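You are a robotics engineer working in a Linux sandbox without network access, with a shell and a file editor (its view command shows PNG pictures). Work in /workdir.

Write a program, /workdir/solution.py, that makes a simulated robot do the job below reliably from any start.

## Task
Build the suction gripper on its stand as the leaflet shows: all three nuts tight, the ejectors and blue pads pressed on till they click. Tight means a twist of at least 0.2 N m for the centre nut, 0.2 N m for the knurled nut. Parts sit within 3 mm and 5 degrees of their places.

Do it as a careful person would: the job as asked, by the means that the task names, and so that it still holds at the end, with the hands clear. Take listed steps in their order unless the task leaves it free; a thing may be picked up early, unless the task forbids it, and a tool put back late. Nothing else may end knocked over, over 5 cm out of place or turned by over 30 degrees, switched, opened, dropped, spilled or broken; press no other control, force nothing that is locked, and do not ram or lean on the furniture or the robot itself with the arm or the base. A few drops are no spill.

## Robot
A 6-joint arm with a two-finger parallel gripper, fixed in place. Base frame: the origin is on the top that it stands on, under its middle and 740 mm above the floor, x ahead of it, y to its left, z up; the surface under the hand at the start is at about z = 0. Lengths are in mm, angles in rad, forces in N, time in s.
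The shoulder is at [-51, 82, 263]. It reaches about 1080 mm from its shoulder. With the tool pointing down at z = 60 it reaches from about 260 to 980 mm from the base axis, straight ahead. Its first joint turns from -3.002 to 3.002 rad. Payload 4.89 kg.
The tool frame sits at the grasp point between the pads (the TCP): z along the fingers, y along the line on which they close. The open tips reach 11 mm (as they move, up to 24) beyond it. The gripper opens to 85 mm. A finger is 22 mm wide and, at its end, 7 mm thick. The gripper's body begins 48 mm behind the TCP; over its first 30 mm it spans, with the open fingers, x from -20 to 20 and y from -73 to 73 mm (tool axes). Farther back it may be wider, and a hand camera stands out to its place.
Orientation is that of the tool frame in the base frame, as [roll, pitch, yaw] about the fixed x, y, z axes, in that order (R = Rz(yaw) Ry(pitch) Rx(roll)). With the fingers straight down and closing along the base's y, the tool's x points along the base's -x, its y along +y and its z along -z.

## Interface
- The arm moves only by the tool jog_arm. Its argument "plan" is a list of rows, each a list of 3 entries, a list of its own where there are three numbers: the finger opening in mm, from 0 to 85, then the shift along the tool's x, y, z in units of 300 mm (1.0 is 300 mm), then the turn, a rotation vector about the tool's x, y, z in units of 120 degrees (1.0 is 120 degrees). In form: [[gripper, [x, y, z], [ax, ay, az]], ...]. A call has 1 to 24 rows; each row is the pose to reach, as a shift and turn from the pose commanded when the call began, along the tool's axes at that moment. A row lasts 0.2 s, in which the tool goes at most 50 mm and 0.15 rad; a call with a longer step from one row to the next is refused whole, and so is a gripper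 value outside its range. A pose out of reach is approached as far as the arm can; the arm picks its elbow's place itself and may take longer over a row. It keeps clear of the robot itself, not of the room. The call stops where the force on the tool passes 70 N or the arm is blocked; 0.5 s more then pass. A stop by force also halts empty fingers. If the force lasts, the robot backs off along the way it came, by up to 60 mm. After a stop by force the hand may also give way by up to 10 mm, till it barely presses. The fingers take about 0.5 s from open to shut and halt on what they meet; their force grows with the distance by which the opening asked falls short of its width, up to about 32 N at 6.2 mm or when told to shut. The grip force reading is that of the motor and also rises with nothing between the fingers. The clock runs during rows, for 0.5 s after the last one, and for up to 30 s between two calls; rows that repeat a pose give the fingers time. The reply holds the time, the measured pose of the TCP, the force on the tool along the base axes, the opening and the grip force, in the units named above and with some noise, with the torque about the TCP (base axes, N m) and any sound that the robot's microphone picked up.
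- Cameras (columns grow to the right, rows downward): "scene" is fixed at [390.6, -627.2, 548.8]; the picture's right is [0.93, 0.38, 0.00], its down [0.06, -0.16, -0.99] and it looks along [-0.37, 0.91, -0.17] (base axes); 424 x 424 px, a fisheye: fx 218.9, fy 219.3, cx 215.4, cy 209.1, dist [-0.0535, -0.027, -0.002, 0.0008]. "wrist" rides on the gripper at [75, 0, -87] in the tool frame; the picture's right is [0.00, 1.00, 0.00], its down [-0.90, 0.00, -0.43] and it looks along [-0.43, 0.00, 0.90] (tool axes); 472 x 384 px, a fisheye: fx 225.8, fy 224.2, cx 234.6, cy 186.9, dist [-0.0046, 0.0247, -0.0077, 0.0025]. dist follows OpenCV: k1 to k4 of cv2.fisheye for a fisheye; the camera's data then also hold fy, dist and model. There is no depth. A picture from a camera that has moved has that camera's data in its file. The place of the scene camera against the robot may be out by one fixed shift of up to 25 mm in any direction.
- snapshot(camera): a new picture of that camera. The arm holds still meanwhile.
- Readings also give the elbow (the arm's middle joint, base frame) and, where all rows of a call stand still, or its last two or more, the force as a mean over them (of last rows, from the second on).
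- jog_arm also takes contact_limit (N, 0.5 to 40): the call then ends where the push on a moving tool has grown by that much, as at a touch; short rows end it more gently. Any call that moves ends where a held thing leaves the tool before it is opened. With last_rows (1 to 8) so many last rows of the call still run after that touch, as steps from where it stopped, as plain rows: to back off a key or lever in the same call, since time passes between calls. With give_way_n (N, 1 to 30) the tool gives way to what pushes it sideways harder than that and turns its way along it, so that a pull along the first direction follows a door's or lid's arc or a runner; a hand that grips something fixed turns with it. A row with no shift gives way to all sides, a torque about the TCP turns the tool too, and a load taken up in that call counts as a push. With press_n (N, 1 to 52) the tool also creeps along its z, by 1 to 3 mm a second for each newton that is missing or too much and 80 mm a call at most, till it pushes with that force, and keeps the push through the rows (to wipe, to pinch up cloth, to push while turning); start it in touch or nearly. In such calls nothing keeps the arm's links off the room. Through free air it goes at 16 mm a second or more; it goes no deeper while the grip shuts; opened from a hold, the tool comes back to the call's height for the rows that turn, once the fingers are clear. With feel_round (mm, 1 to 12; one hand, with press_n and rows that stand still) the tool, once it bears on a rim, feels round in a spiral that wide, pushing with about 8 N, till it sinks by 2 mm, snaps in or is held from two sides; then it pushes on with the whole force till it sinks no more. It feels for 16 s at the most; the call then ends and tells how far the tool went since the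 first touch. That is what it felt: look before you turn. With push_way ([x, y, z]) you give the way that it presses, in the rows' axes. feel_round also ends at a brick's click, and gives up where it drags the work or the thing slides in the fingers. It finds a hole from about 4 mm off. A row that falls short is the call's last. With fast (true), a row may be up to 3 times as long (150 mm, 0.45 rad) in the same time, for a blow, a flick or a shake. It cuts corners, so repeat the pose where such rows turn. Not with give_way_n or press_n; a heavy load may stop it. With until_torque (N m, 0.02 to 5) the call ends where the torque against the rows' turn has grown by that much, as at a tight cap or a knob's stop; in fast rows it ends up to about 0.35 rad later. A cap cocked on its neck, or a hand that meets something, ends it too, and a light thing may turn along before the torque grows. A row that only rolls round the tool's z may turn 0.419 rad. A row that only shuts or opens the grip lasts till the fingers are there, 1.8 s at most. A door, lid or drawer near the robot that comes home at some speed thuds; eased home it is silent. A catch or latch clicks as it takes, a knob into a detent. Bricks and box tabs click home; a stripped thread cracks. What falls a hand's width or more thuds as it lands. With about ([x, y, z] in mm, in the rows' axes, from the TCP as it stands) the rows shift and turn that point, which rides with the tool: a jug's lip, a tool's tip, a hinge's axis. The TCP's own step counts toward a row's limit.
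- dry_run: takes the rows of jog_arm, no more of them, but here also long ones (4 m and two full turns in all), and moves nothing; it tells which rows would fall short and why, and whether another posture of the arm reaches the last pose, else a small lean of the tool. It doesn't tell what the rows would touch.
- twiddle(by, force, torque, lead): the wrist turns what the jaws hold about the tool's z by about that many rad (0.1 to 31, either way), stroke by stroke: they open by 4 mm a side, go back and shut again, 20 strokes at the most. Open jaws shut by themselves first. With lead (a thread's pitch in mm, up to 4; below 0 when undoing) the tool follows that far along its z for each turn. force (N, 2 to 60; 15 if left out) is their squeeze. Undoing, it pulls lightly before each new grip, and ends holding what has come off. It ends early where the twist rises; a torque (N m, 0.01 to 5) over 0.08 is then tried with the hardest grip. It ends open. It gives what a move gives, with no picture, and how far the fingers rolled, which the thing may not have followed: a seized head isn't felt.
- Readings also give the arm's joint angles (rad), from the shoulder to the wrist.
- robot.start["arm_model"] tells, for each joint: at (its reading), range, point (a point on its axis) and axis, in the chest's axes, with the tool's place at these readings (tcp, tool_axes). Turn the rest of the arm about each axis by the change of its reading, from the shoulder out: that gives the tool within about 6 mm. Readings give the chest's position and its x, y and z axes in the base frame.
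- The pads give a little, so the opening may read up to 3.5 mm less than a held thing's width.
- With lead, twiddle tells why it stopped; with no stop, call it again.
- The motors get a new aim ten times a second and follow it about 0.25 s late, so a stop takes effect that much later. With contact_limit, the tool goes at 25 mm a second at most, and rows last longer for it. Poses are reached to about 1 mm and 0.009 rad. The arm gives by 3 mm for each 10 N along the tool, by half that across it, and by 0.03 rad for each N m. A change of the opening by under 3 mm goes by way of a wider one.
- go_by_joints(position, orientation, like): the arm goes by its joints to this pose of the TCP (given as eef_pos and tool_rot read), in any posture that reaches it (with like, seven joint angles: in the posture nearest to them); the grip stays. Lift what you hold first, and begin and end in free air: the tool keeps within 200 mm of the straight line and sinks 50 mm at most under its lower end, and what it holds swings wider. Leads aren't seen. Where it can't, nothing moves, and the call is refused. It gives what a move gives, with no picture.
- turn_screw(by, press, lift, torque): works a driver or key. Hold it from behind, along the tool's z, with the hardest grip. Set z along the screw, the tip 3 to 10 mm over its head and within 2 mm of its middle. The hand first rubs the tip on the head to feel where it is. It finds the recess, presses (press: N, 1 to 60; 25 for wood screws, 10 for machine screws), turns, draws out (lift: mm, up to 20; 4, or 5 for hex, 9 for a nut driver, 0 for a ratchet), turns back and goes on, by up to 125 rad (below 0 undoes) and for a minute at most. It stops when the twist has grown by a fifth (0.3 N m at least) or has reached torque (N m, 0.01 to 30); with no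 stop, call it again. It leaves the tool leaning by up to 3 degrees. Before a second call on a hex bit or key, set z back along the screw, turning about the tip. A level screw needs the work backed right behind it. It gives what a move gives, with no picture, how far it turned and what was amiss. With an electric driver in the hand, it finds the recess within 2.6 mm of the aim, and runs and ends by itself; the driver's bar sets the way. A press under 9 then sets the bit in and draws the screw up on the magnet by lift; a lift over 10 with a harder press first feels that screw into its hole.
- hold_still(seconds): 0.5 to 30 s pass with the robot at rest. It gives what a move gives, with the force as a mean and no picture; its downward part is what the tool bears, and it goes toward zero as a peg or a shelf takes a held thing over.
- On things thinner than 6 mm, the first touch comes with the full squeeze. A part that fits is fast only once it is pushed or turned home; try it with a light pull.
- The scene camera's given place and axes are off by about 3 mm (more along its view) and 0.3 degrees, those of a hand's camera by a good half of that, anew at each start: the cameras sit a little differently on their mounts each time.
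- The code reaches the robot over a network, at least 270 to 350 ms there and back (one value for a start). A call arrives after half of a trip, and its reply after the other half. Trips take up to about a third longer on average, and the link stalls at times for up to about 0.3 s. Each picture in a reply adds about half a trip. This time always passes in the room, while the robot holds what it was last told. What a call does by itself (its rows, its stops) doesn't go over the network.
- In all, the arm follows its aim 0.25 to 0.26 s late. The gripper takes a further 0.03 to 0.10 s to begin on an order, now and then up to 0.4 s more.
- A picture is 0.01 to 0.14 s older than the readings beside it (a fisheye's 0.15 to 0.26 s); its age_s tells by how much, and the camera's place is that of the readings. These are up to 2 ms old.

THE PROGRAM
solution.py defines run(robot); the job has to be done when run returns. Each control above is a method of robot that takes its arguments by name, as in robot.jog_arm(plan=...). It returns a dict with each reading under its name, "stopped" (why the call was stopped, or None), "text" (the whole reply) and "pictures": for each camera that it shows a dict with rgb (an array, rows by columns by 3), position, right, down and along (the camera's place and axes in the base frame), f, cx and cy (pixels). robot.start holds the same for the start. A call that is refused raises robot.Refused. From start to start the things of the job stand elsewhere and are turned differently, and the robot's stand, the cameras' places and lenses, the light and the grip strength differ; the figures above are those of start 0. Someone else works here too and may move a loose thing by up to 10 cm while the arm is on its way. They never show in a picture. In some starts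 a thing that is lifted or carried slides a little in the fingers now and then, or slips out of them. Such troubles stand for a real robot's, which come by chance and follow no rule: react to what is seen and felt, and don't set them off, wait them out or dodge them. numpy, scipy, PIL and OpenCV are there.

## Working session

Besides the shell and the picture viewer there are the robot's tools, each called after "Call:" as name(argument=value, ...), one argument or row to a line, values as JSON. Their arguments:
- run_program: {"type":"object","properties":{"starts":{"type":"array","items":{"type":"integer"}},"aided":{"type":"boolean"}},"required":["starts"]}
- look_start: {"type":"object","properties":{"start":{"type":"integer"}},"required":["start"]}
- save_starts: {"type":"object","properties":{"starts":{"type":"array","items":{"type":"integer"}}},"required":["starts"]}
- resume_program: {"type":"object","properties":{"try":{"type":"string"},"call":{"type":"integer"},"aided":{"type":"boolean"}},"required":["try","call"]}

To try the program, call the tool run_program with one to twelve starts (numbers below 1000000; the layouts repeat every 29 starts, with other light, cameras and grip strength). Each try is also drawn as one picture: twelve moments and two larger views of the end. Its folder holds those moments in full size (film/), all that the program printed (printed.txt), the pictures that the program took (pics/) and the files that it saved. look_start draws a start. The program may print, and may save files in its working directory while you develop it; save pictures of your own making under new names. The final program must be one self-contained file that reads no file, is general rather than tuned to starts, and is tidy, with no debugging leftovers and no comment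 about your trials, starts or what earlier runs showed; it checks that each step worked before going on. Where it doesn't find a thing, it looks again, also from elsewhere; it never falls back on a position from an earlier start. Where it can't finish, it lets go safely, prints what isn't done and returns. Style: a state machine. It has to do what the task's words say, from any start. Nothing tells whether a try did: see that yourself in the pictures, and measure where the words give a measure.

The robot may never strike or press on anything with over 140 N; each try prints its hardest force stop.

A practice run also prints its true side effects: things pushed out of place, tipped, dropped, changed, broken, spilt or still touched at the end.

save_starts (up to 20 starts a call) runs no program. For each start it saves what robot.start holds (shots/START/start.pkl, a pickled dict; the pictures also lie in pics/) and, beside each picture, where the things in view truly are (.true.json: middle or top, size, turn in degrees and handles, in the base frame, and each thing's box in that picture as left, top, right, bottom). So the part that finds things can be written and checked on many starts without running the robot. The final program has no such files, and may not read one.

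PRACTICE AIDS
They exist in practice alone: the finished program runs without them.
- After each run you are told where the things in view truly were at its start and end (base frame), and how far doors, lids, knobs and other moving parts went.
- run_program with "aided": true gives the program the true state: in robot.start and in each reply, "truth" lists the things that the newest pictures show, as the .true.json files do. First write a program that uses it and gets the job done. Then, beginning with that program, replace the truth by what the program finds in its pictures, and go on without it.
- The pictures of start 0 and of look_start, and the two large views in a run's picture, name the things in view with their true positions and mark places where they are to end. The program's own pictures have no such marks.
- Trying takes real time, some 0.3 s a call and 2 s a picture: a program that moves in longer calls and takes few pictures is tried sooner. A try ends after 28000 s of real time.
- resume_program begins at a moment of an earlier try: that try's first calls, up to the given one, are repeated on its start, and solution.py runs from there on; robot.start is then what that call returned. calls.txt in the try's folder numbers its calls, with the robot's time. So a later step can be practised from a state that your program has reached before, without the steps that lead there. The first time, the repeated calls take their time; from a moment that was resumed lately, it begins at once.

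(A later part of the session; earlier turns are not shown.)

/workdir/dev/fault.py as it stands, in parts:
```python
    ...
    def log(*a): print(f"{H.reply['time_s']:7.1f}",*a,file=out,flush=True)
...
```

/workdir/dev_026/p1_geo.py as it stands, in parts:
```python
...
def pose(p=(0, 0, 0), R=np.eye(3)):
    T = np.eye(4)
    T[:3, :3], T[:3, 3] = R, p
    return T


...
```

Call:
run_program(
  starts=[20,21,22,25,11,0,6,7,9,12,17,27],
  aided=true,
)

```text
start 20: the program ran to its end; ended at 1732 s after 600 calls; force stops 0; side effects: none; picture: runs/029_start20/film.png
truly, at the start (base frame, mm): flange adapter middle [421.0, -87.0, 10.0], turned 143.0 degrees; cross beam middle [597.0, 110.0, 33.0], turned 45.0 degrees; pad plate middle [274.0, -80.0, 28.0], turned -52.0 degrees; pad plate middle [398.0, 79.0, 30.0], turned -20.0 degrees; centre nut middle [534.0, 120.0, 7.0], turned 54.0 degrees; knurled nut middle [275.0, -123.0, 9.0], turned -58.0 degrees; vacuum ejector middle [649.0, 566.0, 18.0], turned -27.0 degrees; suction pad middle [664.0, 610.0, 10.0], turned 130.0 degrees; suction pad middle [588.0, 485.0, 10.0], turned -56.0 degrees; suction pad middle [594.0, 323.0, 10.0], turned -179.0 degrees; suction pad middle [770.0, 243.0, 10.0], turned 160.0 degrees; suction pad middle [514.0, 197.0, 20.0], turned 106.0 degrees; suction pad middle [859.0, 362.0, 10.0], turned 162.0 degrees; suction pad middle [380.0, 313.0, 10.0], turned -17.0 degrees; suction pad middle [472.0, 420.0, 10.0], turned 27.0 degrees; leaflet middle [334.0, 492.0, 133.0], turned 50.0 degrees
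truly, at the end (base frame, mm): flange adapter middle [477.0, 230.0, 60.0], turned -135.0 degrees; cross beam middle [477.0, 230.0, 87.0], turned 45.0 degrees; pad plate middle [563.0, 317.0, 103.0], turned 45.0 degrees; pad plate middle [390.0, 143.0, 103.0], turned 45.0 degrees; centre nut middle [477.0, 230.0, 89.0], turned 30.0 degrees; knurled nut middle [563.0, 316.0, 97.0], turned 7.0 degrees; knurled nut middle [391.0, 144.0, 97.0], turned -74.0 degrees; vacuum ejector middle [432.0, 185.0, 100.0], turned 45.0 degrees; vacuum ejector middle [522.0, 275.0, 100.0], turned 45.0 degrees; suction pad middle [539.0, 365.0, 126.0], turned 131.0 degrees; suction pad middle [515.0, 341.0, 126.0], turned -54.0 degrees; suction pad middle [438.0, 119.0, 126.0], turned 122.0 degrees; suction pad middle [587.0, 269.0, 126.0], turned 155.0 degrees; suction pad middle [414.0, 95.0, 126.0], turned -43.0 degrees; suction pad middle [611.0, 293.0, 126.0], turned 162.0 degrees; suction pad middle [342.0, 167.0, 126.0], turned -39.0 degrees
291 pick: the centre nut isn't where it was
362 INJECT centre nut at [  0.   0. 121.]
366 put_on: the centre nut slipped out of the fingers
718 INJECT flip pad plate
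723 put_on: the pad plate slipped out of the fingers
842 INJECT pad plate at [-228. -126.   49.]
846 put_aside: the pad plate slipped out of the fingers
1500 INJECT pad at [-140.  -51.  149.]
1505 put_on: the pad slipped out of the fingers
1533 INJECT pad at [-140.   51.  152.]
1537 put_on: the pad slipped out of the fingers
1622 INJECT pad at [104. -50. 148.]
1627 put_on: the pad slipped out of the fingers
the gripper is built

start 21: the program ran to its end; ended at 1818 s after 694 calls; force stops 0; side effects: none; picture: runs/029_start21/film.png
truly, at the start (base frame, mm): flange adapter middle [516.0, 75.0, 10.0], turned -89.0 degrees; cross beam middle [565.0, 6.0, 32.0], turned -136.0 degrees; pad plate middle [299.0, -133.0, 30.0], turned 73.0 degrees; pad plate middle [383.0, 35.0, 29.0], turned 62.0 degrees; centre nut middle [228.0, -181.0, 7.0], turned -139.0 degrees; knurled nut middle [403.0, -111.0, 7.0], turned 104.0 degrees; knurled nut middle [306.0, 162.0, 7.0], turned 136.0 degrees; vacuum ejector middle [741.0, 227.0, 18.0], turned 140.0 degrees; vacuum ejector middle [794.0, 287.0, 18.0], turned 3.0 degrees; suction pad middle [644.0, 213.0, 10.0], turned 14.0 degrees; suction pad middle [559.0, 335.0, 10.0], turned -128.0 degrees; suction pad middle [843.0, 231.0, 10.0], turned -167.0 degrees; suction pad middle [590.0, 229.0, 10.0], turned -123.0 degrees; suction pad middle [503.0, 399.0, 10.0], turned 53.0 degrees; suction pad middle [933.0, 482.0, 10.0], turned 14.0 degrees; suction pad middle [630.0, 475.0, 10.0], turned 152.0 degrees
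truly, at the end (base frame, mm): flange adapter middle [513.0, 194.0, 60.0], turned -135.0 degrees; cross beam middle [513.0, 194.0, 87.0], turned -135.0 degrees; pad plate middle [600.0, 280.0, 103.0], turned 45.0 degrees; pad plate middle [426.0, 108.0, 103.0], turned 45.0 degrees; centre nut middle [513.0, 194.0, 89.0], turned -81.0 degrees; knurled nut middle [600.0, 279.0, 97.0], turned 150.0 degrees; knurled nut middle [427.0, 108.0, 97.0], turned -152.0 degrees; vacuum ejector middle [468.0, 148.0, 100.0], turned -135.0 degrees; vacuum ejector middle [559.0, 239.0, 100.0], turned 46.0 degrees; suction pad middle [474.0, 83.0, 126.0], turned 11.0 degrees; suction pad middle [402.0, 156.0, 126.0], turned -104.0 degrees; suction pad middle [624.0, 231.0, 126.0], turned -167.0 degrees; suction pad middle [450.0, 59.0, 126.0], turned -120.0 degrees; suction pad middle [378.0, 132.0, 126.0], turned 65.0 degrees; suction pad middle [576.0, 328.0, 126.0], turned 16.0 degrees; suction pad middle [552.0, 304.0, 126.0], turned 153.0 degrees
293 INJECT pad at [ 137. -142.   32.]
297 put_aside: the pad slipped out of the fingers
319 INJECT pad at [185. 113.  41.]
324 put_aside: the pad slipped out of the fingers
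752 INJECT flip pad plate
757 put_on: the pad plate slipped out of the fingers
818 INJECT pad plate at [-183. -117.   79.]
822 put_aside: the pad plate slipped out of the fingers
1466 pick: the pad isn't where it was
1492 INJECT pad at [ 67. 160. 120.]
1496 put_aside: the pad slipped out of the fingers
1633 pick: the pad can't be measured steadily
1798 INJECT pad at [139.  51. 146.]
1803 put_on: the pad slipped out of the fingers
the gripper is built

start 22: the program ran to its end; ended at 1870 s after 665 calls; force stops 2, the hardest at 119 N; side effects: grip nut on the floor; picture: runs/029_start22/film.png
truly, at the start (base frame, mm): flange adapter middle [362.0, 404.0, 10.0], turned 108.0 degrees; cross beam middle [480.0, 489.0, 29.0], turned -98.0 degrees; pad plate middle [445.0, 205.0, 30.0], turned 156.0 degrees; pad plate middle [186.0, 346.0, 21.0], turned 90.0 degrees; centre nut middle [155.0, 261.0, 7.0], turned 173.0 degrees; knurled nut middle [295.0, 388.0, 7.0], turned 174.0 degrees; knurled nut middle [477.0, 193.0, 8.0], turned 110.0 degrees; vacuum ejector middle [126.0, 576.0, 18.0], turned -175.0 degrees; vacuum ejector middle [410.0, 896.0, 18.0], turned -70.0 degrees; suction pad middle [458.0, 739.0, 10.0], turned -94.0 degrees; suction pad middle [143.0, 784.0, 10.0], turned -146.0 degrees; suction pad middle [402.0, 814.0, 10.0], turned -42.0 degrees; suction pad middle [226.0, 635.0, 10.0], turned 107.0 degrees; suction pad middle [123.0, 503.0, 10.0], turned -84.0 degrees; suction pad middle [417.0, 739.0, 10.0], turned -85.0 degrees
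truly, at the end (base frame, mm): flange adapter middle [274.0, 500.0, 60.0], turned 89.0 degrees; cross beam middle [275.0, 500.0, 87.0], turned -90.0 degrees; pad plate middle [274.0, 622.0, 103.0], turned -90.0 degrees; pad plate middle [275.0, 378.0, 103.0], turned -90.0 degrees; centre nut middle [274.0, 500.0, 89.0], turned 139.0 degrees; knurled nut middle [275.0, 378.0, 97.0], turned -49.0 degrees; vacuum ejector middle [410.0, 896.0, 18.0], turned -70.0 degrees; suction pad middle [458.0, 739.0, 10.0], turned -94.0 degrees; suction pad middle [143.0, 784.0, 10.0], turned -146.0 degrees; suction pad middle [402.0, 814.0, 10.0], turned -42.0 degrees; suction pad middle [123.0, 503.0, 10.0], turned -84.0 degrees; suction pad middle [162.0, 864.0, 10.0], turned -28.0 degrees; suction pad middle [417.0, 739.0, 10.0], turned -85.0 degrees; suction pad middle [87.0, 855.0, 10.0], turned 109.0 degrees; leaflet middle [-30.0, 525.0, 133.0], turned 87.0 degrees
191 INJECT pad at [135. 112.  41.]
196 put_aside: the pad slipped out of the fingers
717 pick: the fingers didn't close on the pad plate
747 INJECT pad plate at [-282. -166.   68.]
753 put_on: the pad plate slipped out of the fingers
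811 INJECT knurled nut at [-123.   -0.  129.]
816 put_on: the knurled nut slipped out of the fingers
829 fasten: the knurled nut isn't in its seat
859 INJECT knurled nut at [-160.  -69.  154.]
864 put_on: the knurled nut slipped out of the fingers
937 pick: the knurled nut can't be measured steadily
980 pick: the knurled nut can't be measured steadily
1013 put_aside: something lies on the spot
1022 INJECT knurled nut at [-96.  -3. 144.]
1027 put_aside: the knurled nut slipped out of the fingers
1099 INJECT knurled nut at [-65. 111. 163.]
1104 put_aside: the knurled nut slipped out of the fingers
1863 the knurled nut is nowhere to be seen
not done: knurled nut, ejector, ejector, pad, pad, pad, pad, pad, pad, pad, pad

start 25: the program ran to its end; ended at 920 s after 420 calls; force stops 0; side effects: none; picture: runs/029_start25/film.png
truly, at the start (base frame, mm): flange adapter middle [435.0, 83.0, 10.0], turned -133.0 degrees; cross beam middle [597.0, 110.0, 33.0], turned 45.0 degrees; pad plate middle [246.0, 131.0, 31.0], turned -14.0 degrees; pad plate middle [347.0, -114.0, 21.0], turned -154.0 degrees; centre nut middle [468.0, -97.0, 7.0], turned -20.0 degrees; knurled nut middle [298.0, 151.0, 7.0], turned 62.0 degrees; vacuum ejector middle [846.0, 565.0, 18.0], turned 132.0 degrees; vacuum ejector middle [707.0, 277.0, 18.0], turned 128.0 degrees; suction pad middle [483.0, 382.0, 10.0], turned 95.0 degrees; suction pad middle [602.0, 431.0, 18.0], turned 153.0 degrees; suction pad middle [768.0, 382.0, 10.0], turned -98.0 degrees; suction pad middle [851.0, 418.0, 10.0], turned 143.0 degrees; suction pad middle [573.0, 368.0, 10.0], turned 179.0 degrees; suction pad middle [573.0, 293.0, 10.0], turned -22.0 degrees; suction pad middle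 [683.0, 417.0, 18.0], turned -169.0 degrees; suction pad middle [514.0, 441.0, 10.0], turned 160.0 degrees
truly, at the end (base frame, mm): flange adapter middle [475.0, 226.0, 102.0], turned -141.0 degrees; cross beam middle [527.0, 614.0, 17.0], turned 105.0 degrees; pad plate middle [331.0, 248.0, 21.0], turned -35.0 degrees; pad plate middle [347.0, -114.0, 21.0], turned -154.0 degrees; centre nut middle [468.0, -97.0, 7.0], turned -20.0 degrees; knurled nut middle [402.0, 6.0, 7.0], turned 33.0 degrees; knurled nut middle [560.0, 166.0, 7.0], turned -15.0 degrees; vacuum ejector middle [846.0, 565.0, 18.0], turned 132.0 degrees; vacuum ejector middle [707.0, 277.0, 18.0], turned 128.0 degrees; suction pad middle [602.0, 431.0, 18.0], turned 153.0 degrees; suction pad middle [768.0, 382.0, 10.0], turned -98.0 degrees; suction pad middle [851.0, 418.0, 10.0], turned 143.0 degrees; suction pad middle [443.0, 348.0, 9.0], turned 170.0 degrees; suction pad middle [514.0, 121.0, 10.0], turned -56.0 degrees; suction pad middle [683.0, 417.0, 18.0], turned -169.0 degrees; suction pad middle [514.0, 441.0, 10.0], turned 160.0 degrees
274 INJECT pad at [99. 15. 29.]
278 put_aside: the pad slipped out of the fingers
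310 INJECT pad at [ 51. 119.  40.]
315 put_aside: the pad slipped out of the fingers
421 put_on: the flange adapter slipped out of the fingers
436 fasten: the flange adapter isn't in its seat
466 INJECT flange adapter at [  0.  -2. 121.]
472 put_on: the flange adapter slipped out of the fingers
485 fasten: the flange adapter isn't in its seat
582 put_aside: something lies on the spot
594 put_aside: something lies on the spot
605 put_aside: something lies on the spot
912 the flange adapter is nowhere to be seen
not done: flange adapter, cross beam, centre nut, pad plate, pad plate, knurled nut, knurled nut, ejector, ejector, pad, pad, pad, pad, pad, pad, pad, pad

start 11: the program ran to its end; ended at 1937 s after 722 calls; force stops 0; side effects: none; picture: runs/029_start11/film.png
truly, at the start (base frame, mm): flange adapter middle [457.0, 274.0, 10.0], turned 60.0 degrees; cross beam middle [358.0, 489.0, 22.0], turned 95.0 degrees; pad plate middle [402.0, 221.0, 21.0], turned -155.0 degrees; pad plate middle [430.0, 88.0, 21.0], turned 70.0 degrees; centre nut middle [202.0, 381.0, 7.0], turned 144.0 degrees; knurled nut middle [264.0, 384.0, 7.0], turned -27.0 degrees; knurled nut middle [329.0, 337.0, 7.0], turned 98.0 degrees; vacuum ejector middle [120.0, 928.0, 18.0], turned 65.0 degrees; suction pad middle [509.0, 571.0, 10.0], turned -56.0 degrees; suction pad middle [155.0, 725.0, 10.0], turned 49.0 degrees; suction pad middle [294.0, 629.0, 9.0], turned -108.0 degrees; suction pad middle [418.0, 750.0, 10.0], turned 146.0 degrees; suction pad middle [248.0, 619.0, 10.0], turned -66.0 degrees; suction pad middle [384.0, 959.0, 10.0], turned 172.0 degrees; suction pad middle [426.0, 697.0, 10.0], turned -97.0 degrees; suction pad middle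 [388.0, 854.0, 10.0], turned -85.0 degrees
truly, at the end (base frame, mm): flange adapter middle [275.0, 499.0, 60.0], turned 90.0 degrees; cross beam middle [275.0, 499.0, 87.0], turned 90.0 degrees; pad plate middle [275.0, 377.0, 103.0], turned -90.0 degrees; pad plate middle [275.0, 621.0, 103.0], turned 90.0 degrees; centre nut middle [275.0, 500.0, 89.0], turned 146.0 degrees; knurled nut middle [275.0, 377.0, 97.0], turned -32.0 degrees; knurled nut middle [275.0, 621.0, 97.0], turned 74.0 degrees; vacuum ejector middle [275.0, 563.0, 100.0], turned 89.0 degrees; vacuum ejector middle [274.0, 435.0, 100.0], turned -90.0 degrees; suction pad middle [326.0, 394.0, 126.0], turned -56.0 degrees; suction pad middle [224.0, 394.0, 126.0], turned 51.0 degrees; suction pad middle [326.0, 360.0, 126.0], turned 16.0 degrees; suction pad middle [224.0, 604.0, 126.0], turned 145.0 degrees; suction pad middle [224.0, 360.0, 126.0], turned -73.0 degrees; suction pad middle [224.0, 638.0, 126.0], turned 146.0 degrees; suction pad middle [326.0, 604.0, 126.0], turned -108.0 degrees
151 INJECT pad at [108.  57.  30.]
156 put_aside: the pad slipped out of the fingers
178 INJECT knurled nut at [-70.  86.  37.]
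184 put_aside: the knurled nut slipped out of the fingers
346 put_on: the flange adapter didn't go on
419 INJECT flip cross beam
424 put_on: the cross beam slipped out of the fingers
737 INJECT flip pad plate
742 put_on: the pad plate slipped out of the fingers
782 INJECT pad plate at [-263. -105.   70.]
787 put_on: the pad plate slipped out of the fingers
1455 INJECT ejector at [280. 136. 151.]
1460 put_on: the ejector slipped out of the fingers
1545 INJECT pad at [-141.  -50.  148.]
1550 put_on: the pad slipped out of the fingers
1563 fasten: the pad isn't in its seat
1589 pick: the pad slipped out of the fingers
1772 INJECT pad at [ 175. -125.  104.]
1777 put_on: the pad slipped out of the fingers
the gripper is built

start 0: the program ran to its end; ended at 1717 s after 631 calls; force stops 0; side effects: none; picture: runs/029_start0/film.png
truly, at the start (base frame, mm): flange adapter middle [430.0, 134.0, 10.0], turned -153.0 degrees; cross beam middle [481.0, 24.0, 27.0], turned 31.0 degrees; pad plate middle [280.0, -170.0, 21.0], turned 91.0 degrees; pad plate middle [343.0, 145.0, 29.0], turned 14.0 degrees; centre nut middle [273.0, -63.0, 7.0], turned -145.0 degrees; knurled nut middle [550.0, -23.0, 7.0], turned -171.0 degrees; knurled nut middle [372.0, -153.0, 7.0], turned -44.0 degrees; vacuum ejector middle [615.0, 225.0, 18.0], turned -148.0 degrees; vacuum ejector middle [818.0, 704.0, 18.0], turned -42.0 degrees; suction pad middle [780.0, 408.0, 10.0], turned 164.0 degrees; suction pad middle [627.0, 449.0, 18.0], turned -41.0 degrees; suction pad middle [732.0, 298.0, 10.0], turned -153.0 degrees; suction pad middle [674.0, 352.0, 10.0], turned -32.0 degrees; suction pad middle [580.0, 342.0, 10.0], turned 52.0 degrees; suction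 pad middle [805.0, 447.0, 10.0], turned 180.0 degrees; suction pad middle [695.0, 690.0, 10.0], turned -29.0 degrees
truly, at the end (base frame, mm): flange adapter middle [513.0, 265.0, 60.0], turned -135.0 degrees; cross beam middle [512.0, 265.0, 87.0], turned -135.0 degrees; pad plate middle [598.0, 351.0, 103.0], turned 45.0 degrees; pad plate middle [426.0, 179.0, 103.0], turned 45.0 degrees; centre nut middle [513.0, 265.0, 89.0], turned -124.0 degrees; knurled nut middle [426.0, 179.0, 97.0], turned -172.0 degrees; knurled nut middle [599.0, 351.0, 97.0], turned -12.0 degrees; vacuum ejector middle [467.0, 220.0, 100.0], turned -135.0 degrees; vacuum ejector middle [558.0, 310.0, 100.0], turned 45.0 degrees; suction pad middle [550.0, 375.0, 126.0], turned 164.0 degrees; suction pad middle [378.0, 203.0, 126.0], turned -39.0 degrees; suction pad middle [474.0, 155.0, 126.0], turned -153.0 degrees; suction pad middle [622.0, 303.0, 126.0], turned -31.0 degrees; suction pad middle [450.0, 131.0, 126.0], turned 25.0 degrees; suction pad middle [646.0, 327.0, 126.0], turned 180.0 degrees; suction pad middle [574.0, 399.0, 126.0], turned -35.0 degrees
137 INJECT pad plate at [-182.  155.   98.]
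142 put_aside: the pad plate slipped out of the fingers
268 INJECT flip cross beam
273 put_on: the cross beam slipped out of the fingers
599 pick: the pad plate isn't where it was
721 INJECT flip pad plate
726 put_on: the pad plate slipped out of the fingers
1673 INJECT pad at [320. 142.  35.]
1678 put_aside: the pad slipped out of the fingers
the gripper is built

start 6: the program ran to its end; ended at 2096 s after 767 calls; force stops 0; side effects: none; picture: runs/029_start6/film.png
truly, at the start (base frame, mm): flange adapter middle [419.0, 54.0, 10.0], turned 130.0 degrees; cross beam middle [597.0, 110.0, 33.0], turned 45.0 degrees; pad plate middle [323.0, -110.0, 33.0], turned 66.0 degrees; pad plate middle [319.0, 120.0, 23.0], turned 51.0 degrees; centre nut middle [230.0, -148.0, 7.0], turned -147.0 degrees; knurled nut middle [437.0, -36.0, 7.0], turned -110.0 degrees; vacuum ejector middle [789.0, 632.0, 18.0], turned 83.0 degrees; vacuum ejector middle [729.0, 255.0, 18.0], turned 38.0 degrees; suction pad middle [703.0, 319.0, 10.0], turned 167.0 degrees; suction pad middle [598.0, 310.0, 10.0], turned 49.0 degrees; suction pad middle [541.0, 355.0, 10.0], turned -140.0 degrees; suction pad middle [724.0, 450.0, 18.0], turned 45.0 degrees; suction pad middle [808.0, 373.0, 10.0], turned 143.0 degrees; suction pad middle [769.0, 326.0, 10.0], turned 50.0 degrees; suction pad middle [482.0, 356.0, 10.0], turned 108.0 degrees; leaflet middle [213.0, 335.0, 133.0], turned 37.0 degrees
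truly, at the end (base frame, mm): flange adapter middle [478.0, 230.0, 60.0], turned -135.0 degrees; cross beam middle [478.0, 230.0, 87.0], turned 45.0 degrees; pad plate middle [563.0, 316.0, 103.0], turned 45.0 degrees; pad plate middle [391.0, 143.0, 103.0], turned 45.0 degrees; centre nut middle [477.0, 230.0, 89.0], turned -104.0 degrees; knurled nut middle [564.0, 316.0, 97.0], turned 143.0 degrees; knurled nut middle [391.0, 143.0, 97.0], turned -109.0 degrees; vacuum ejector middle [523.0, 275.0, 100.0], turned 45.0 degrees; vacuum ejector middle [432.0, 185.0, 100.0], turned 47.0 degrees; suction pad middle [539.0, 364.0, 126.0], turned 149.0 degrees; suction pad middle [439.0, 120.0, 126.0], turned 137.0 degrees; suction pad middle [343.0, 167.0, 126.0], turned 101.0 degrees; suction pad middle [367.0, 192.0, 126.0], turned -138.0 degrees; suction pad middle [515.0, 340.0, 126.0], turned 45.0 degrees; suction pad middle [612.0, 292.0, 126.0], turned 146.0 degrees; suction pad middle [588.0, 268.0, 126.0], turned 52.0 degrees
170 INJECT pad at [156. 111.  39.]
174 put_aside: the pad slipped out of the fingers
321 INJECT flip cross beam
326 put_on: the cross beam slipped out of the fingers
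464 INJECT cross beam at [  0.  -0. 121.]
469 put_on: the cross beam slipped out of the fingers
566 INJECT centre nut at [-308. -212.  100.]
571 put_on: the centre nut slipped out of the fingers
986 INJECT pad plate at [-347. -147.   36.]
991 put_aside: the pad plate slipped out of the fingers
1081 put_aside: something lies on the spot
1085 INJECT pad plate at [-298. -187.   75.]
1090 put_aside: the pad plate slipped out of the fingers
1137 INJECT pad plate at [122.   2. 129.]
1142 put_on: the pad plate slipped out of the fingers
1156 fasten: the pad plate isn't in its seat
the gripper is built

start 7: the program ran to its end; ended at 2917 s after 1155 calls; force stops 0; side effects: grip pad on the floor; picture: runs/029_start7/film.png
truly, at the start (base frame, mm): flange adapter middle [352.0, 175.0, 10.0], turned 53.0 degrees; cross beam middle [633.0, 74.0, 33.0], turned 45.0 degrees; pad plate middle [455.0, -153.0, 21.0], turned -31.0 degrees; pad plate middle [496.0, 115.0, 33.0], turned 76.0 degrees; centre nut middle [438.0, -2.0, 7.0], turned -113.0 degrees; knurled nut middle [452.0, 85.0, 7.0], turned -101.0 degrees; knurled nut middle [395.0, 50.0, 7.0], turned -93.0 degrees; vacuum ejector middle [567.0, 355.0, 18.0], turned -50.0 degrees; vacuum ejector middle [765.0, 325.0, 18.0], turned -4.0 degrees; suction pad middle [601.0, 134.0, 10.0], turned -171.0 degrees; suction pad middle [854.0, 334.0, 10.0], turned -139.0 degrees; suction pad middle [883.0, 364.0, 10.0], turned 4.0 degrees; suction pad middle [572.0, 219.0, 20.0], turned 164.0 degrees; suction pad middle [511.0, 283.0, 10.0], turned -119.0 degrees; suction pad middle [875.0, 425.0, 10.0], turned 83.0 degrees; suction pad middle [631.0, 263.0, 10.0], turned -33.0 degrees
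truly, at the end (base frame, mm): flange adapter middle [513.0, 194.0, 60.0], turned 44.0 degrees; cross beam middle [513.0, 194.0, 87.0], turned 45.0 degrees; pad plate middle [426.0, 108.0, 103.0], turned -135.0 degrees; pad plate middle [599.0, 280.0, 103.0], turned 45.0 degrees; centre nut middle [513.0, 194.0, 89.0], turned -107.0 degrees; knurled nut middle [600.0, 280.0, 97.0], turned -110.0 degrees; knurled nut middle [426.0, 108.0, 97.0], turned 177.0 degrees; vacuum ejector middle [468.0, 149.0, 101.0], turned 46.0 degrees; vacuum ejector middle [558.0, 239.0, 100.0], turned 45.0 degrees; suction pad middle [450.0, 60.0, 126.0], turned 169.0 degrees; suction pad middle [402.0, 156.0, 126.0], turned -140.0 degrees; suction pad middle [623.0, 232.0, 126.0], turned 3.0 degrees; suction pad middle [378.0, 132.0, 126.0], turned -104.0 degrees; suction pad middle [551.0, 304.0, 126.0], turned 85.0 degrees; suction pad middle [474.0, 84.0, 126.0], turned -61.0 degrees; suction pad middle [647.0, 256.0, 126.0], turned 105.0 degrees
181 INJECT pad at [ 50. 114.  41.]
186 put_aside: the pad slipped out of the fingers
305 INJECT pad plate at [ 24.   2. 160.]
310 put_aside: the pad plate slipped out of the fingers
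411 put_on: the flange adapter didn't go on
445 put_on: the flange adapter slipped out of the fingers
459 fasten: the flange adapter isn't in its seat
814 put_on: the pad plate slipped out of the fingers
830 fasten: the pad plate isn't in its seat
957 put_on: the pad plate slipped out of the fingers
1896 INJECT pad at [-138.  -53.  150.]
1900 put_on: the pad slipped out of the fingers
1929 fasten: the pad doesn't go home
1933 pick: the pad isn't where it was
1976 INJECT pad at [-10. 113.  65.]
1980 put_on: the pad slipped out of the fingers
2024 put_on: the pad didn't go on
2057 INJECT pad at [-31. 115. 147.]
2062 put_on: the pad slipped out of the fingers
2223 put_on: the pad didn't go on
2278 put_on: the pad didn't go on
2281 INJECT pad at [-139.  -51.  147.]
2286 put_on: the pad slipped out of the fingers
2906 the pad is nowhere to be seen
not done: pad

start 9: the program ran to its end; ended at 868 s after 403 calls; force stops 0; side effects: none; picture: runs/029_start9/film.png
truly, at the start (base frame, mm): flange adapter middle [487.0, 33.0, 10.0], turned 141.0 degrees; cross beam middle [668.0, 110.0, 33.0], turned 45.0 degrees; pad plate middle [411.0, -40.0, 23.0], turned 98.0 degrees; pad plate middle [484.0, 161.0, 28.0], turned 153.0 degrees; centre nut middle [540.0, 106.0, 7.0], turned -141.0 degrees; knurled nut middle [297.0, -219.0, 7.0], turned -42.0 degrees; knurled nut middle [434.0, 180.0, 7.0], turned -60.0 degrees; vacuum ejector middle [658.0, 12.0, 18.0], turned -12.0 degrees; vacuum ejector middle [899.0, 374.0, 18.0], turned -170.0 degrees; suction pad middle [552.0, 499.0, 10.0], turned 53.0 degrees; suction pad middle [673.0, 260.0, 10.0], turned 80.0 degrees; suction pad middle [615.0, 389.0, 10.0], turned 88.0 degrees; suction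 pad middle [594.0, 438.0, 10.0], turned 156.0 degrees; suction pad middle [753.0, 287.0, 10.0], turned -164.0 degrees; suction pad middle [749.0, 424.0, 18.0], turned -34.0 degrees; suction pad middle [588.0, 249.0, 20.0], turned -149.0 degrees
truly, at the end (base frame, mm): flange adapter middle [548.0, 230.0, 60.0], turned -135.0 degrees; cross beam middle [547.0, 230.0, 87.0], turned 45.0 degrees; pad plate middle [425.0, -69.0, 21.0], turned 125.0 degrees; pad plate middle [340.0, 214.0, 21.0], turned 125.0 degrees; centre nut middle [457.0, 339.0, 13.0], turned -68.0 degrees; knurled nut middle [297.0, -219.0, 7.0], turned -42.0 degrees; knurled nut middle [539.0, -41.0, 7.0], turned -101.0 degrees; vacuum ejector middle [658.0, 12.0, 18.0], turned -12.0 degrees; vacuum ejector middle [899.0, 374.0, 18.0], turned -170.0 degrees; suction pad middle [777.0, 341.0, 10.0], turned 91.0 degrees; suction pad middle [494.0, 361.0, 10.0], turned 176.0 degrees; suction pad middle [594.0, 438.0, 10.0], turned 156.0 degrees; suction pad middle [753.0, 287.0, 10.0], turned -164.0 degrees; suction pad middle [749.0, 424.0, 18.0], turned -34.0 degrees; suction pad middle [443.0, 284.0, 10.0], turned -132.0 degrees; suction pad middle [741.0, 484.0, 18.0], turned 24.0 degrees
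219 INJECT pad at [-38. 114.  91.]
224 put_aside: the pad slipped out of the fingers
320 put_on: the cross beam slipped out of the fingers
333 fasten: the cross beam isn't in its seat
413 INJECT centre nut at [ -2.  -0. 121.]
418 put_on: the centre nut slipped out of the fingers
430 fasten: the centre nut isn't in its seat
860 the centre nut is nowhere to be seen
not done: centre nut, pad plate, pad plate, knurled nut, knurled nut, ejector, ejector, pad, pad, pad, pad, pad, pad, pad, pad

start 12: the program ran to its end; ended at 1788 s after 659 calls; force stops 0; side effects: none; picture: runs/029_start12/film.png
truly, at the start (base frame, mm): flange adapter middle [307.0, -185.0, 10.0], turned 20.0 degrees; cross beam middle [669.0, 109.0, 33.0], turned 45.0 degrees; pad plate middle [388.0, 191.0, 21.0], turned 134.0 degrees; pad plate middle [449.0, 23.0, 23.0], turned 122.0 degrees; centre nut middle [639.0, 175.0, 7.0], turned 64.0 degrees; knurled nut middle [433.0, 142.0, 7.0], turned -72.0 degrees; knurled nut middle [433.0, -104.0, 7.0], turned -33.0 degrees; vacuum ejector middle [825.0, 349.0, 18.0], turned 79.0 degrees; vacuum ejector middle [903.0, 406.0, 18.0], turned 70.0 degrees; suction pad middle [537.0, 91.0, 10.0], turned -149.0 degrees; suction pad middle [908.0, 479.0, 10.0], turned -163.0 degrees; suction pad middle [894.0, 320.0, 10.0], turned -71.0 degrees; suction pad middle [783.0, 315.0, 10.0], turned 146.0 degrees; suction pad middle [478.0, 310.0, 10.0], turned 113.0 degrees; suction pad middle [831.0, 206.0, 10.0], turned 132.0 degrees; suction pad middle [566.0, 377.0, 10.0], turned 119.0 degrees
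truly, at the end (base frame, mm): flange adapter middle [549.0, 229.0, 60.0], turned 44.0 degrees; cross beam middle [548.0, 229.0, 87.0], turned 45.0 degrees; pad plate middle [634.0, 315.0, 103.0], turned 45.0 degrees; pad plate middle [462.0, 144.0, 103.0], turned 45.0 degrees; centre nut middle [549.0, 229.0, 89.0], turned 32.0 degrees; knurled nut middle [462.0, 143.0, 97.0], turned -51.0 degrees; knurled nut middle [634.0, 316.0, 97.0], turned 0.0 degrees; vacuum ejector middle [503.0, 184.0, 100.0], turned 46.0 degrees; vacuum ejector middle [594.0, 274.0, 100.0], turned 44.0 degrees; suction pad middle [486.0, 96.0, 126.0], turned 29.0 degrees; suction pad middle [610.0, 363.0, 126.0], turned -79.0 degrees; suction pad middle [682.0, 291.0, 126.0], turned -71.0 degrees; suction pad middle [658.0, 267.0, 126.0], turned 114.0 degrees; suction pad middle [414.0, 168.0, 126.0], turned 114.0 degrees; suction pad middle [586.0, 339.0, 126.0], turned 163.0 degrees; suction pad middle [438.0, 192.0, 126.0], turned 57.0 degrees
164 put_aside: the pad plate slipped out of the fingers
280 INJECT knurled nut at [-125.  114.   39.]
284 put_aside: the knurled nut slipped out of the fingers
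614 INJECT flip pad plate
619 put_on: the pad plate slipped out of the fingers
713 INJECT pad plate at [-243. -168.  107.]
718 put_on: the pad plate slipped out of the fingers
750 put_on: the pad plate slipped out of the fingers
770 INJECT knurled nut at [-122.    1.  154.]
774 put_on: the knurled nut slipped out of the fingers
1029 put_aside: the knurled nut slipped out of the fingers
1366 INJECT pad at [-100.   15.  150.]
1370 put_on: the pad slipped out of the fingers
1426 INJECT pad at [-65. 114.  75.]
1431 put_aside: the pad slipped out of the fingers
the gripper is built

start 17: the program ran to its end; ended at 1796 s after 680 calls; force stops 0; side effects: none; picture: runs/029_start17/film.png
truly, at the start (base frame, mm): flange adapter middle [429.0, 94.0, 10.0], turned -31.0 degrees; cross beam middle [445.0, 500.0, 33.0], turned 90.0 degrees; pad plate middle [375.0, 271.0, 32.0], turned 44.0 degrees; pad plate middle [241.0, 408.0, 28.0], turned 177.0 degrees; knurled nut middle [339.0, 351.0, 7.0], turned 81.0 degrees; vacuum ejector middle [378.0, 660.0, 18.0], turned 130.0 degrees; vacuum ejector middle [265.0, 970.0, 18.0], turned -151.0 degrees; suction pad middle [279.0, 921.0, 18.0], turned -133.0 degrees; suction pad middle [155.0, 843.0, 10.0], turned -113.0 degrees; suction pad middle [484.0, 677.0, 10.0], turned -173.0 degrees; suction pad middle [245.0, 651.0, 10.0], turned 128.0 degrees; suction pad middle [366.0, 730.0, 10.0], turned 140.0 degrees; suction pad middle [353.0, 587.0, 10.0], turned 119.0 degrees; suction pad middle [419.0, 799.0, 10.0], turned -30.0 degrees; suction pad middle [225.0, 749.0, 18.0], turned 75.0 degrees; leaflet middle [24.0, 474.0, 133.0], turned 79.0 degrees
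truly, at the end (base frame, mm): flange adapter middle [275.0, 499.0, 60.0], turned 90.0 degrees; cross beam middle [275.0, 499.0, 87.0], turned 90.0 degrees; pad plate middle [274.0, 621.0, 103.0], turned 90.0 degrees; pad plate middle [274.0, 377.0, 103.0], turned 90.0 degrees; centre nut middle [275.0, 500.0, 89.0], turned 23.0 degrees; knurled nut middle [275.0, 377.0, 97.0], turned 74.0 degrees; knurled nut middle [275.0, 621.0, 97.0], turned 124.0 degrees; vacuum ejector middle [275.0, 435.0, 100.0], turned 91.0 degrees; vacuum ejector middle [275.0, 563.0, 100.0], turned -90.0 degrees; suction pad middle [223.0, 638.0, 126.0], turned -132.0 degrees; suction pad middle [223.0, 604.0, 127.0], turned -115.0 degrees; suction pad middle [325.0, 394.0, 126.0], turned -144.0 degrees; suction pad middle [223.0, 360.0, 126.0], turned 127.0 degrees; suction pad middle [325.0, 604.0, 126.0], turned 141.0 degrees; suction pad middle [325.0, 360.0, 126.0], turned 59.0 degrees; suction pad middle [325.0, 638.0, 127.0], turned -31.0 degrees
226 put_aside: something lies on the spot
278 pick: the knurled nut isn't where it was
341 put_aside: the ejector slipped out of the fingers
742 INJECT flip pad plate
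747 put_on: the pad plate slipped out of the fingers
790 choose: the pad plate can't be grasped
834 INJECT pad plate at [ -77. -120.  155.]
839 put_aside: the pad plate slipped out of the fingers
878 pick: the pad plate slipped out of the fingers
the gripper is built

start 27: the program ran to its end; ended at 2777 s after 942 calls; force stops 1, the hardest at 70 N; side effects: none; picture: runs/029_start27/film.png
truly, at the start (base frame, mm): flange adapter middle [174.0, 374.0, 10.0], turned 161.0 degrees; cross beam middle [444.0, 414.0, 33.0], turned -78.0 degrees; pad plate middle [298.0, 340.0, 21.0], turned -75.0 degrees; pad plate middle [463.0, 184.0, 21.0], turned 92.0 degrees; centre nut middle [397.0, 365.0, 7.0], turned -45.0 degrees; knurled nut middle [367.0, 175.0, 7.0], turned 58.0 degrees; knurled nut middle [336.0, 102.0, 7.0], turned -33.0 degrees; vacuum ejector middle [367.0, 471.0, 18.0], turned 96.0 degrees; vacuum ejector middle [391.0, 745.0, 18.0], turned -126.0 degrees; suction pad middle [388.0, 672.0, 10.0], turned -91.0 degrees; suction pad middle [297.0, 718.0, 18.0], turned -89.0 degrees; suction pad middle [445.0, 722.0, 10.0], turned 145.0 degrees; suction pad middle [487.0, 810.0, 10.0], turned -162.0 degrees; suction pad middle [172.0, 543.0, 10.0], turned 89.0 degrees; suction pad middle [363.0, 583.0, 10.0], turned -107.0 degrees
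truly, at the end (base frame, mm): flange adapter middle [274.0, 500.0, 60.0], turned 90.0 degrees; cross beam middle [274.0, 500.0, 87.0], turned -90.0 degrees; pad plate middle [273.0, 622.0, 103.0], turned -90.0 degrees; pad plate middle [273.0, 378.0, 103.0], turned -90.0 degrees; centre nut middle [274.0, 500.0, 89.0], turned -38.0 degrees; knurled nut middle [274.0, 378.0, 97.0], turned 72.0 degrees; knurled nut middle [274.0, 622.0, 97.0], turned -124.0 degrees; vacuum ejector middle [274.0, 436.0, 100.0], turned 91.0 degrees; vacuum ejector middle [274.0, 564.0, 100.0], turned -90.0 degrees; suction pad middle [222.0, 605.0, 126.0], turned 120.0 degrees; suction pad middle [222.0, 361.0, 126.0], turned -121.0 degrees; suction pad middle [324.0, 639.0, 126.0], turned -130.0 degrees; suction pad middle [222.0, 395.0, 126.0], turned -150.0 degrees; suction pad middle [324.0, 605.0, 126.0], turned 146.0 degrees; suction pad middle [222.0, 639.0, 126.0], turned -163.0 degrees; suction pad middle [324.0, 361.0, 126.0], turned 44.0 degrees
180 INJECT pad plate at [-445. -128.   40.]
186 put_aside: the pad plate slipped out of the fingers
510 put_on: the pad plate slipped out of the fingers
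538 INJECT pad plate at [-245.  -83.  130.]
544 put_aside: the pad plate slipped out of the fingers
587 INJECT flip pad plate
592 put_on: the pad plate slipped out of the fingers
678 put_on: the pad plate slipped out of the fingers
694 fasten: the pad plate isn't in its seat
745 INJECT pad plate at [305.   3.  83.]
750 put_aside: the pad plate slipped out of the fingers
1073 INJECT knurled nut at [122.   1. 129.]
1078 put_on: the knurled nut slipped out of the fingers
1091 fasten: the knurled nut isn't in its seat
1337 pick: the knurled nut isn't where it was
1391 pick: the knurled nut isn't where it was
1451 pick: the knurled nut isn't where it was
1512 pick: the knurled nut isn't where it was
1570 pick: the knurled nut isn't where it was
1625 pick: the knurled nut isn't where it was
1677 pick: the knurled nut isn't where it was
1728 pick: the knurled nut isn't where it was
1794 pick: the knurled nut isn't where it was
1846 pick: the knurled nut isn't where it was
1902 pick: the knurled nut isn't where it was
2448 pick: the pad isn't where it was
2482 INJECT pad at [249.  27.  69.]
2487 put_aside: the pad slipped out of the fingers
2614 put_aside: the pad slipped out of the fingers
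the gripper is built
```

```bash
cd /workdir; cat > tmp/w.sh <<'E'
#!/bin/bash
# w.sh run_start t0 t1
awk -v a=$2 -v b=$3 '$1>=a && $1<=b' /workdir/runs/$1/log.txt | sed 's/array//g; s/np.float64//g; s/  */ /g; s/\[ /[/g; s/; the commanded pose.*//; s/worldlean/wl/' | cut -c1-${4:-170}
E
chmod +x tmp/w.sh; grep -n "70 N" runs/029_start22/log.txt runs/029_start27/log.txt | cut -c1-90; tmp/w.sh 029_start22 690 830
```

```text
runs/029_start27/log.txt:118:  456.4     reply ['stopped: the force on the tool passed its
 693.9 look 70
 699.6 look 71
 699.6 detect 2 [('knurled nut', ([476.86, 193.83, 0. ]), 0)]
 699.6 plan pad plate [442.9 213.7 8.41] tilt 1 aside False ('cost 1.0 sq 1 flip 0 open 68 back 48 wl 1', 'tip', ([-0. , -20. , 1.5])) cpu 0.1
 702.4 look 72
 702.4 refresh True [-0.77 -3.25 -5.33 -0.26 -0.5 0.01]
 702.4 plan pad plate [444.31 216.7 3.06] tilt 2 aside False ('cost 1.0 sq 1 flip 0 open 68 back 48 wl 1', 'tip', ([-0. , -20. , 1.5])) cpu 0.1
 704.3 look 73
 704.3 refresh True [0.23 -0.04 -0.27 -0.12 -0.5 -0.06]
 707.2 settle [-0.15 -0.16 -0.05 0.08 -0.2 0.03] 2.9 s
 711.2 feel [0.15 0.13 0.69]
 712.9 grip 45.0 47.6 [-0.14 -1.05 11.41]
 716.7 SAY pick: the fingers didn't close on the pad plate
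 716.7 plan pad plate [444.09 216.8 2.8 ] tilt 2 aside False ('cost 1.0 sq 1 flip 0 open 68 back 48 wl 2', 'tip', ([0. , -20. , 1.5])) cpu 0.2
 725.2 look 74
 725.2 refresh True [3.41 1.27 2.84 -0.19 14.47 1.19]
 725.2 plan pad plate [440.58 216.33 5.76] tilt 12 aside False ('cost 3.0 sq 1 flip 0 open 61 back 48 wl 12', 'tip', ([-0., -10., 3.])) cpu 0.2
 734.0 look 75
 734.0 refresh True [-0.24 -2.1 1.58 0.87 3.07 0.22]
 734.0 plan pad plate [440.93 218.39 7.37] tilt 15 aside False ('cost 4.4 sq 1 flip 0 open 68 back 48 wl 15', 'tip', ([-0. , 0. , 4.5])) cpu 0.1
 736.3 look 76
 736.3 refresh True [-0.01 0.08 -0.04 -0.05 -0.03 -0. ]
 738.1 settle [0.57 0.5 -0.53 -0.12 0.2 0.06] 1.8 s
 742.2 feel [-0.28 0.79 -0.07]
 743.4 grip 45.0 55.9 [-0.33 0. 1.09]
 743.4 look 77
 743.4 hold q 0.91 change [0.41 -0.14 -0.6 0.1 0.11 -0. ] mid [-0.17 0.18 20.94] w 55.9
 745.9 feel [0.27 0.42 -0.17]
 747.4 INJECT pad plate [-282.12 -165.93 67.99]
 752.8 SAY put_on: the pad plate slipped out of the fingers
 756.1 look 78
 759.5 look 79
 759.5 detect 2 [('pad plate', ([433.86, 217.19, -0.38]), 0)]
 759.5 plan pad plate [433.86 217.19 -0.38] tilt 0 aside False ('cost 1.9 sq 1 flip 0 open 68 back 48 wl 0', 'tip', ([0., -20., 3.])) cpu 0.1
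 764.2 look 80
 764.2 refresh True [0.52 -0.03 0.78 -0.25 -0.33 0.01]
 766.1 settle [-0.44 0.07 -0.46 -0.05 0.08 -0.03] 1.9 s
 770.4 feel [-0.13 -0.67 -0.36]
 771.6 grip 45.0 55.8 [-0.35 -0.14 1.35]
 771.6 look 81
 771.6 hold q 0.82 change [0.77 -0.24 -1.01 -0.21 0.05 0.07] mid [-20.67 0.19 20.12] w 55.8
 774.5 feel [-0.09 -0.07 -0.06]
 779.1 look 82
 779.1 hold q 0.97 change [-0.04 -0. 0.02 -0.09 -0.12 -0.06] mid [-20.58 0.14 20.15] w 55.8
 785.6 settle [-0.39 0.12 -0.09 -0.13 -0.04 0.07] 6.5 s
 788.1 press 10 {} off [0.23 -0.41 -0.39] tilt 0.1 yaw -0.1 F [-0.29 0.07 0.61]
 789.4 press 2 {} off [0.21 -0.41 -0.29] tilt 0.1 yaw -0.1 F [-0.28 0.34 2.23]
 792.3 look 83
 792.3 height -0.47358337219088753
 792.3 SAY the pad plate is on
 792.3 plan knurled nut [383.2 316.38 -0.09] tilt 0 aside False ('cost 0.0 sq 1 flip 0 open 40 back 60 wl 0', 'tip', ([0. , 0. , 3.1])) cpu 0.3
 796.7 look 84
 796.7 refresh True [0.06 -0.05 0. -0. -0. 0.01]
 799.7 settle [0.18 -0.4 0.04 -0.03 0.23 -0. ] 3.0 s
 803.8 feel [0.55 0.12 -0.36]
 805.1 grip 16.6 27.4 [0.34 -0.17 0.07]
 805.1 look 85
 805.1 hold q 0.94 change [-0.01 -0.21 -0. 0. 0. 0. ] mid [-0.54 0.21 17.59] w 27.4
 808.1 feel [0.12 0.21 0.14]
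 811.0 INJECT knurled nut [-122.63 -0.32 129.31]
 816.0 SAY put_on: the knurled nut slipped out of the fingers
 816.0 look 86
 821.7 look 87
 829.0 look 88
 829.0 height None
 829.0 SAY fasten: the knurled nut isn't in its seat
```

```bash
cd /workdir; tmp/w.sh 029_start11 315 375; echo; tmp/w.sh 029_start7 385 500
```

```text
 316.0 grip 44.5 55.6 [-0.12 -0.03 0.21]
 316.0 look 49
 316.0 hold q 0.66 change [0.51 0.28 -0. 0. 0. -0.22] mid [-0.56 -0.29 13.38] w 55.6
 318.5 feel [-0.84 0.63 -0.72]
 321.8 look 50
 321.8 hold q 0.69 change [0. 0.02 0.13 0. 0. -0.19] mid [-0.56 -0.31 13.25] w 55.6
 327.0 settle [0.26 -0.1 -0.05 -0.02 0.11 -0.09] 5.2 s
 329.6 press 10 {} off [0.76 0.59 43.65] tilt 0.1 yaw 0.1 F [-0.62 0.63 6.07]
 332.1 press 10 {} off [0.86 0.59 43.65] tilt 0.1 yaw 0.1 F [-0.65 -0.54 9.15]
 332.1 look 51
 332.1 hold q 0.52 change [0. -0.26 -2.12 0. 0. -0.93] mid [-0.56 -0.06 15.37] w 55.6
 341.1 reply ['the tool went since the first touch: [3.2, -0.1, -46.8]', 'stopped in row 2: it sank and bears again, or is held from two sides
 341.1 press 10 {'feel_round': 3} off [0.72 -1.52 -5.07] tilt 2.3 yaw -1.0 F [-1.37 0.15 3.6 ]
 342.4 press 1 {} off [0.72 -1.52 -5.07] tilt 2.3 yaw -1.0 F [-0.02 0.04 -0.12]
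 346.5 feel [-0.33 -1.44 -0.04]
 346.5 SAY put_on: the flange adapter didn't go on
 348.0 look 52
 348.0 hold q 0.64 change [0. 0.27 2.6 0. 0. -0.21] mid [-0.56 -0.34 12.77] w 55.6
 351.3 look 53
 351.3 hold q 0.71 change [-0. 0.03 -0.02 0. 0. 0.04] mid [-0.56 -0.37 12.79] w 55.6
 356.4 feel touched [0.22 0.04 -2.52]
 359.4 look 54
 359.4 refresh True [0.46 -0.9 -2.3 -1.04 -0.54 0.65]
 359.4 SAY put the flange adapter aside
 359.4 plan flange adapter [458.58 321.22 -2.31] tilt 1 aside False ('cost 0.0 sq 1 flip 0 open 68 back 48 wl 1', 'tip', ([-0., -0., 4.])) cpu 0.6
 363.1 look 55
 363.1 refresh True [-0.83 -0.3 0. 0. -0. 0.12]
 366.1 settle [0.34 -0.16 0.06 0.04 -0.03 0.08] 3.0 s
 370.2 feel [0.54 -0.47 0.07]
 371.6 grip 44.5 56.0 [-0.58 -0.08 0.47]
 371.6 look 56
 371.6 hold q 0.76 change [0.39 0.17 -0. 0. 0. -0.07] mid [-0.93 -0.17 13.81] w 56.0
 374.0 feel [0.4 0.23 -0.72]

 385.8 settle [0.83 -0.42 0.12 -0.03 0.11 0.05] 6.4 s
 388.2 press 10 {} off [-0.4 0.64 27.18] tilt 0.2 yaw 0.1 F [0.79 -0.25 -0.53]
 390.7 press 10 {} off [-0.11 0.61 26.68] tilt 0.3 yaw 0.6 F [-1.17 0.51 7.49]
 390.7 look 56
 390.7 hold q 0.32 change [0. 0. 0. 0. 0. 0.] mid [-0.82 -0.04 14.62] w 55.7
 397.1 reply ['the tool went since the first touch: [0.3, 0.4, 0.1]', 'stopped in row 2: it sank and bears again, or is held from two sides
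 397.1 press 10 {'feel_round': 3} off [0.02 0.8 26.68] tilt 0.6 yaw 0.9 F [-0.61 -1.44 7.08]
 397.1 look 57
 397.1 hold q 0.33 change [0. 0. 0. 0. 0. 0.] mid [-0.82 -0.04 14.62] w 55.7
 400.6 press 10 {} off [0.1 0.74 26.38] tilt 0.5 yaw 1.4 F [-1.51 -0.07 7.38]
 400.6 look 58
 400.6 hold q 0.38 change [-0.01 -0.32 4.7 0. -0. -2.78] mid [-0.83 0.25 9.92] w 55.7
 406.1 reply ['the tool went since the first touch: [-0.4, -1.1, -0.2]', 'stopped in row 2: it sank and bears again, or is held from two sides
 406.1 press 10 {'feel_round': 3} off [-0.31 0.54 30.98] tilt 0.5 yaw -0.8 F [0.21 -0.32 6.96]
 406.1 look 59
 406.1 hold q 0.42 change [-0. -0.11 0.15 0. -0. -0.19] mid [-0.83 0.35 9.77] w 55.7
 408.5 press 1 {} off [-0.31 0.55 31.13] tilt 0.5 yaw -1.0 F [0.69 0.53 0.43]
 411.0 feel [-0.79 -0.21 -1.54]
 411.0 SAY put_on: the flange adapter didn't go on
 413.2 look 60
 413.2 hold q 0.46 change [-0. 0.04 0.13 0. -0. -0.23] mid [-0.83 0.31 9.64] w 55.7
 417.3 look 61
 417.3 hold q 0.90 change [1.79 0.36 -9.27 0.12 -1.42 -1.5 ] mid [-2.14 -0.07 18.97] w 55.7
 422.3 feel touched [-1.62 -1.02 -4.97]
 425.2 look 62
 425.2 refresh True [0.09 0.29 -0. 0. 0. 0.8 ]
 425.2 SAY put the flange adapter aside
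 425.2 plan flange adapter [356.93 195.58 -0.22] tilt 0 aside False ('cost 0.0 sq 1 flip 0 open 68 back 48 wl 0', 'tip', ([0., 0., 4.])) cpu 0.8
 429.6 look 63
 429.6 refresh True [-0.24 -0.02 -0. 0. 0. 0.01]
 432.7 settle [-0.34 0.39 0.36 -0.32 0. -0.27] 3.1 s
 437.0 feel [-0.54 -0.64 -0.14]
 438.2 grip 44.5 55.6 [-0.53 0.07 1.42]
 438.2 look 64
 438.2 hold q 0.67 change [0.46 0.13 -0. 0. -0. -0.97] mid [0.08 -0.13 14.02] w 55.6
 440.6 feel [-0.1 1.01 -0.34]
 443.7 reply ['heard: thud', 'stopped in row 7: the held thing left the tool
 445.2 SAY put_on: the flange adapter slipped out of the fingers
 446.7 look 65
 451.9 look 66
 459.2 look 67
 459.2 height None
 459.2 SAY fasten: the flange adapter isn't in its seat
 463.0 look 68
 466.1 look 69
 466.1 detect 2 [('flange adapter', ([399.86, 227.46, -0. ]), 0)]
 475.8 look 70
 479.0 look 71
 479.0 plan flange adapter [399.86 227.46 -0. ] tilt 0 aside False ('cost 0.0 sq 1 flip 0 open 68 back 48 wl 0', 'tip', ([0., 0., 4.])) cpu 0.6
 484.4 look 72
 484.4 refresh True [-0.18 0.24 0. 0. 0. 0.83]
 487.5 settle [1.01 -0.02 0.18 0.09 0.11 0.25] 3.1 s
 491.7 feel [-0.37 0.42 -0.42]
 493.0 grip 44.5 56.0 [-0.54 0.15 0.64]
 493.0 look 73
 493.0 hold q 0.65 change [0.31 0.11 -0. -0. -0. -0.59] mid [0.06 -0.11 14.3 ] w 56.0
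 496.0 feel [-0.82 0.91 0.08]
 498.4 look 74
 498.4 hold q 0.73 change [-0. -0.08 -0.28 0. -0. 0.3 ] mid [0.06 -0.03 14.58] w 56.0
```

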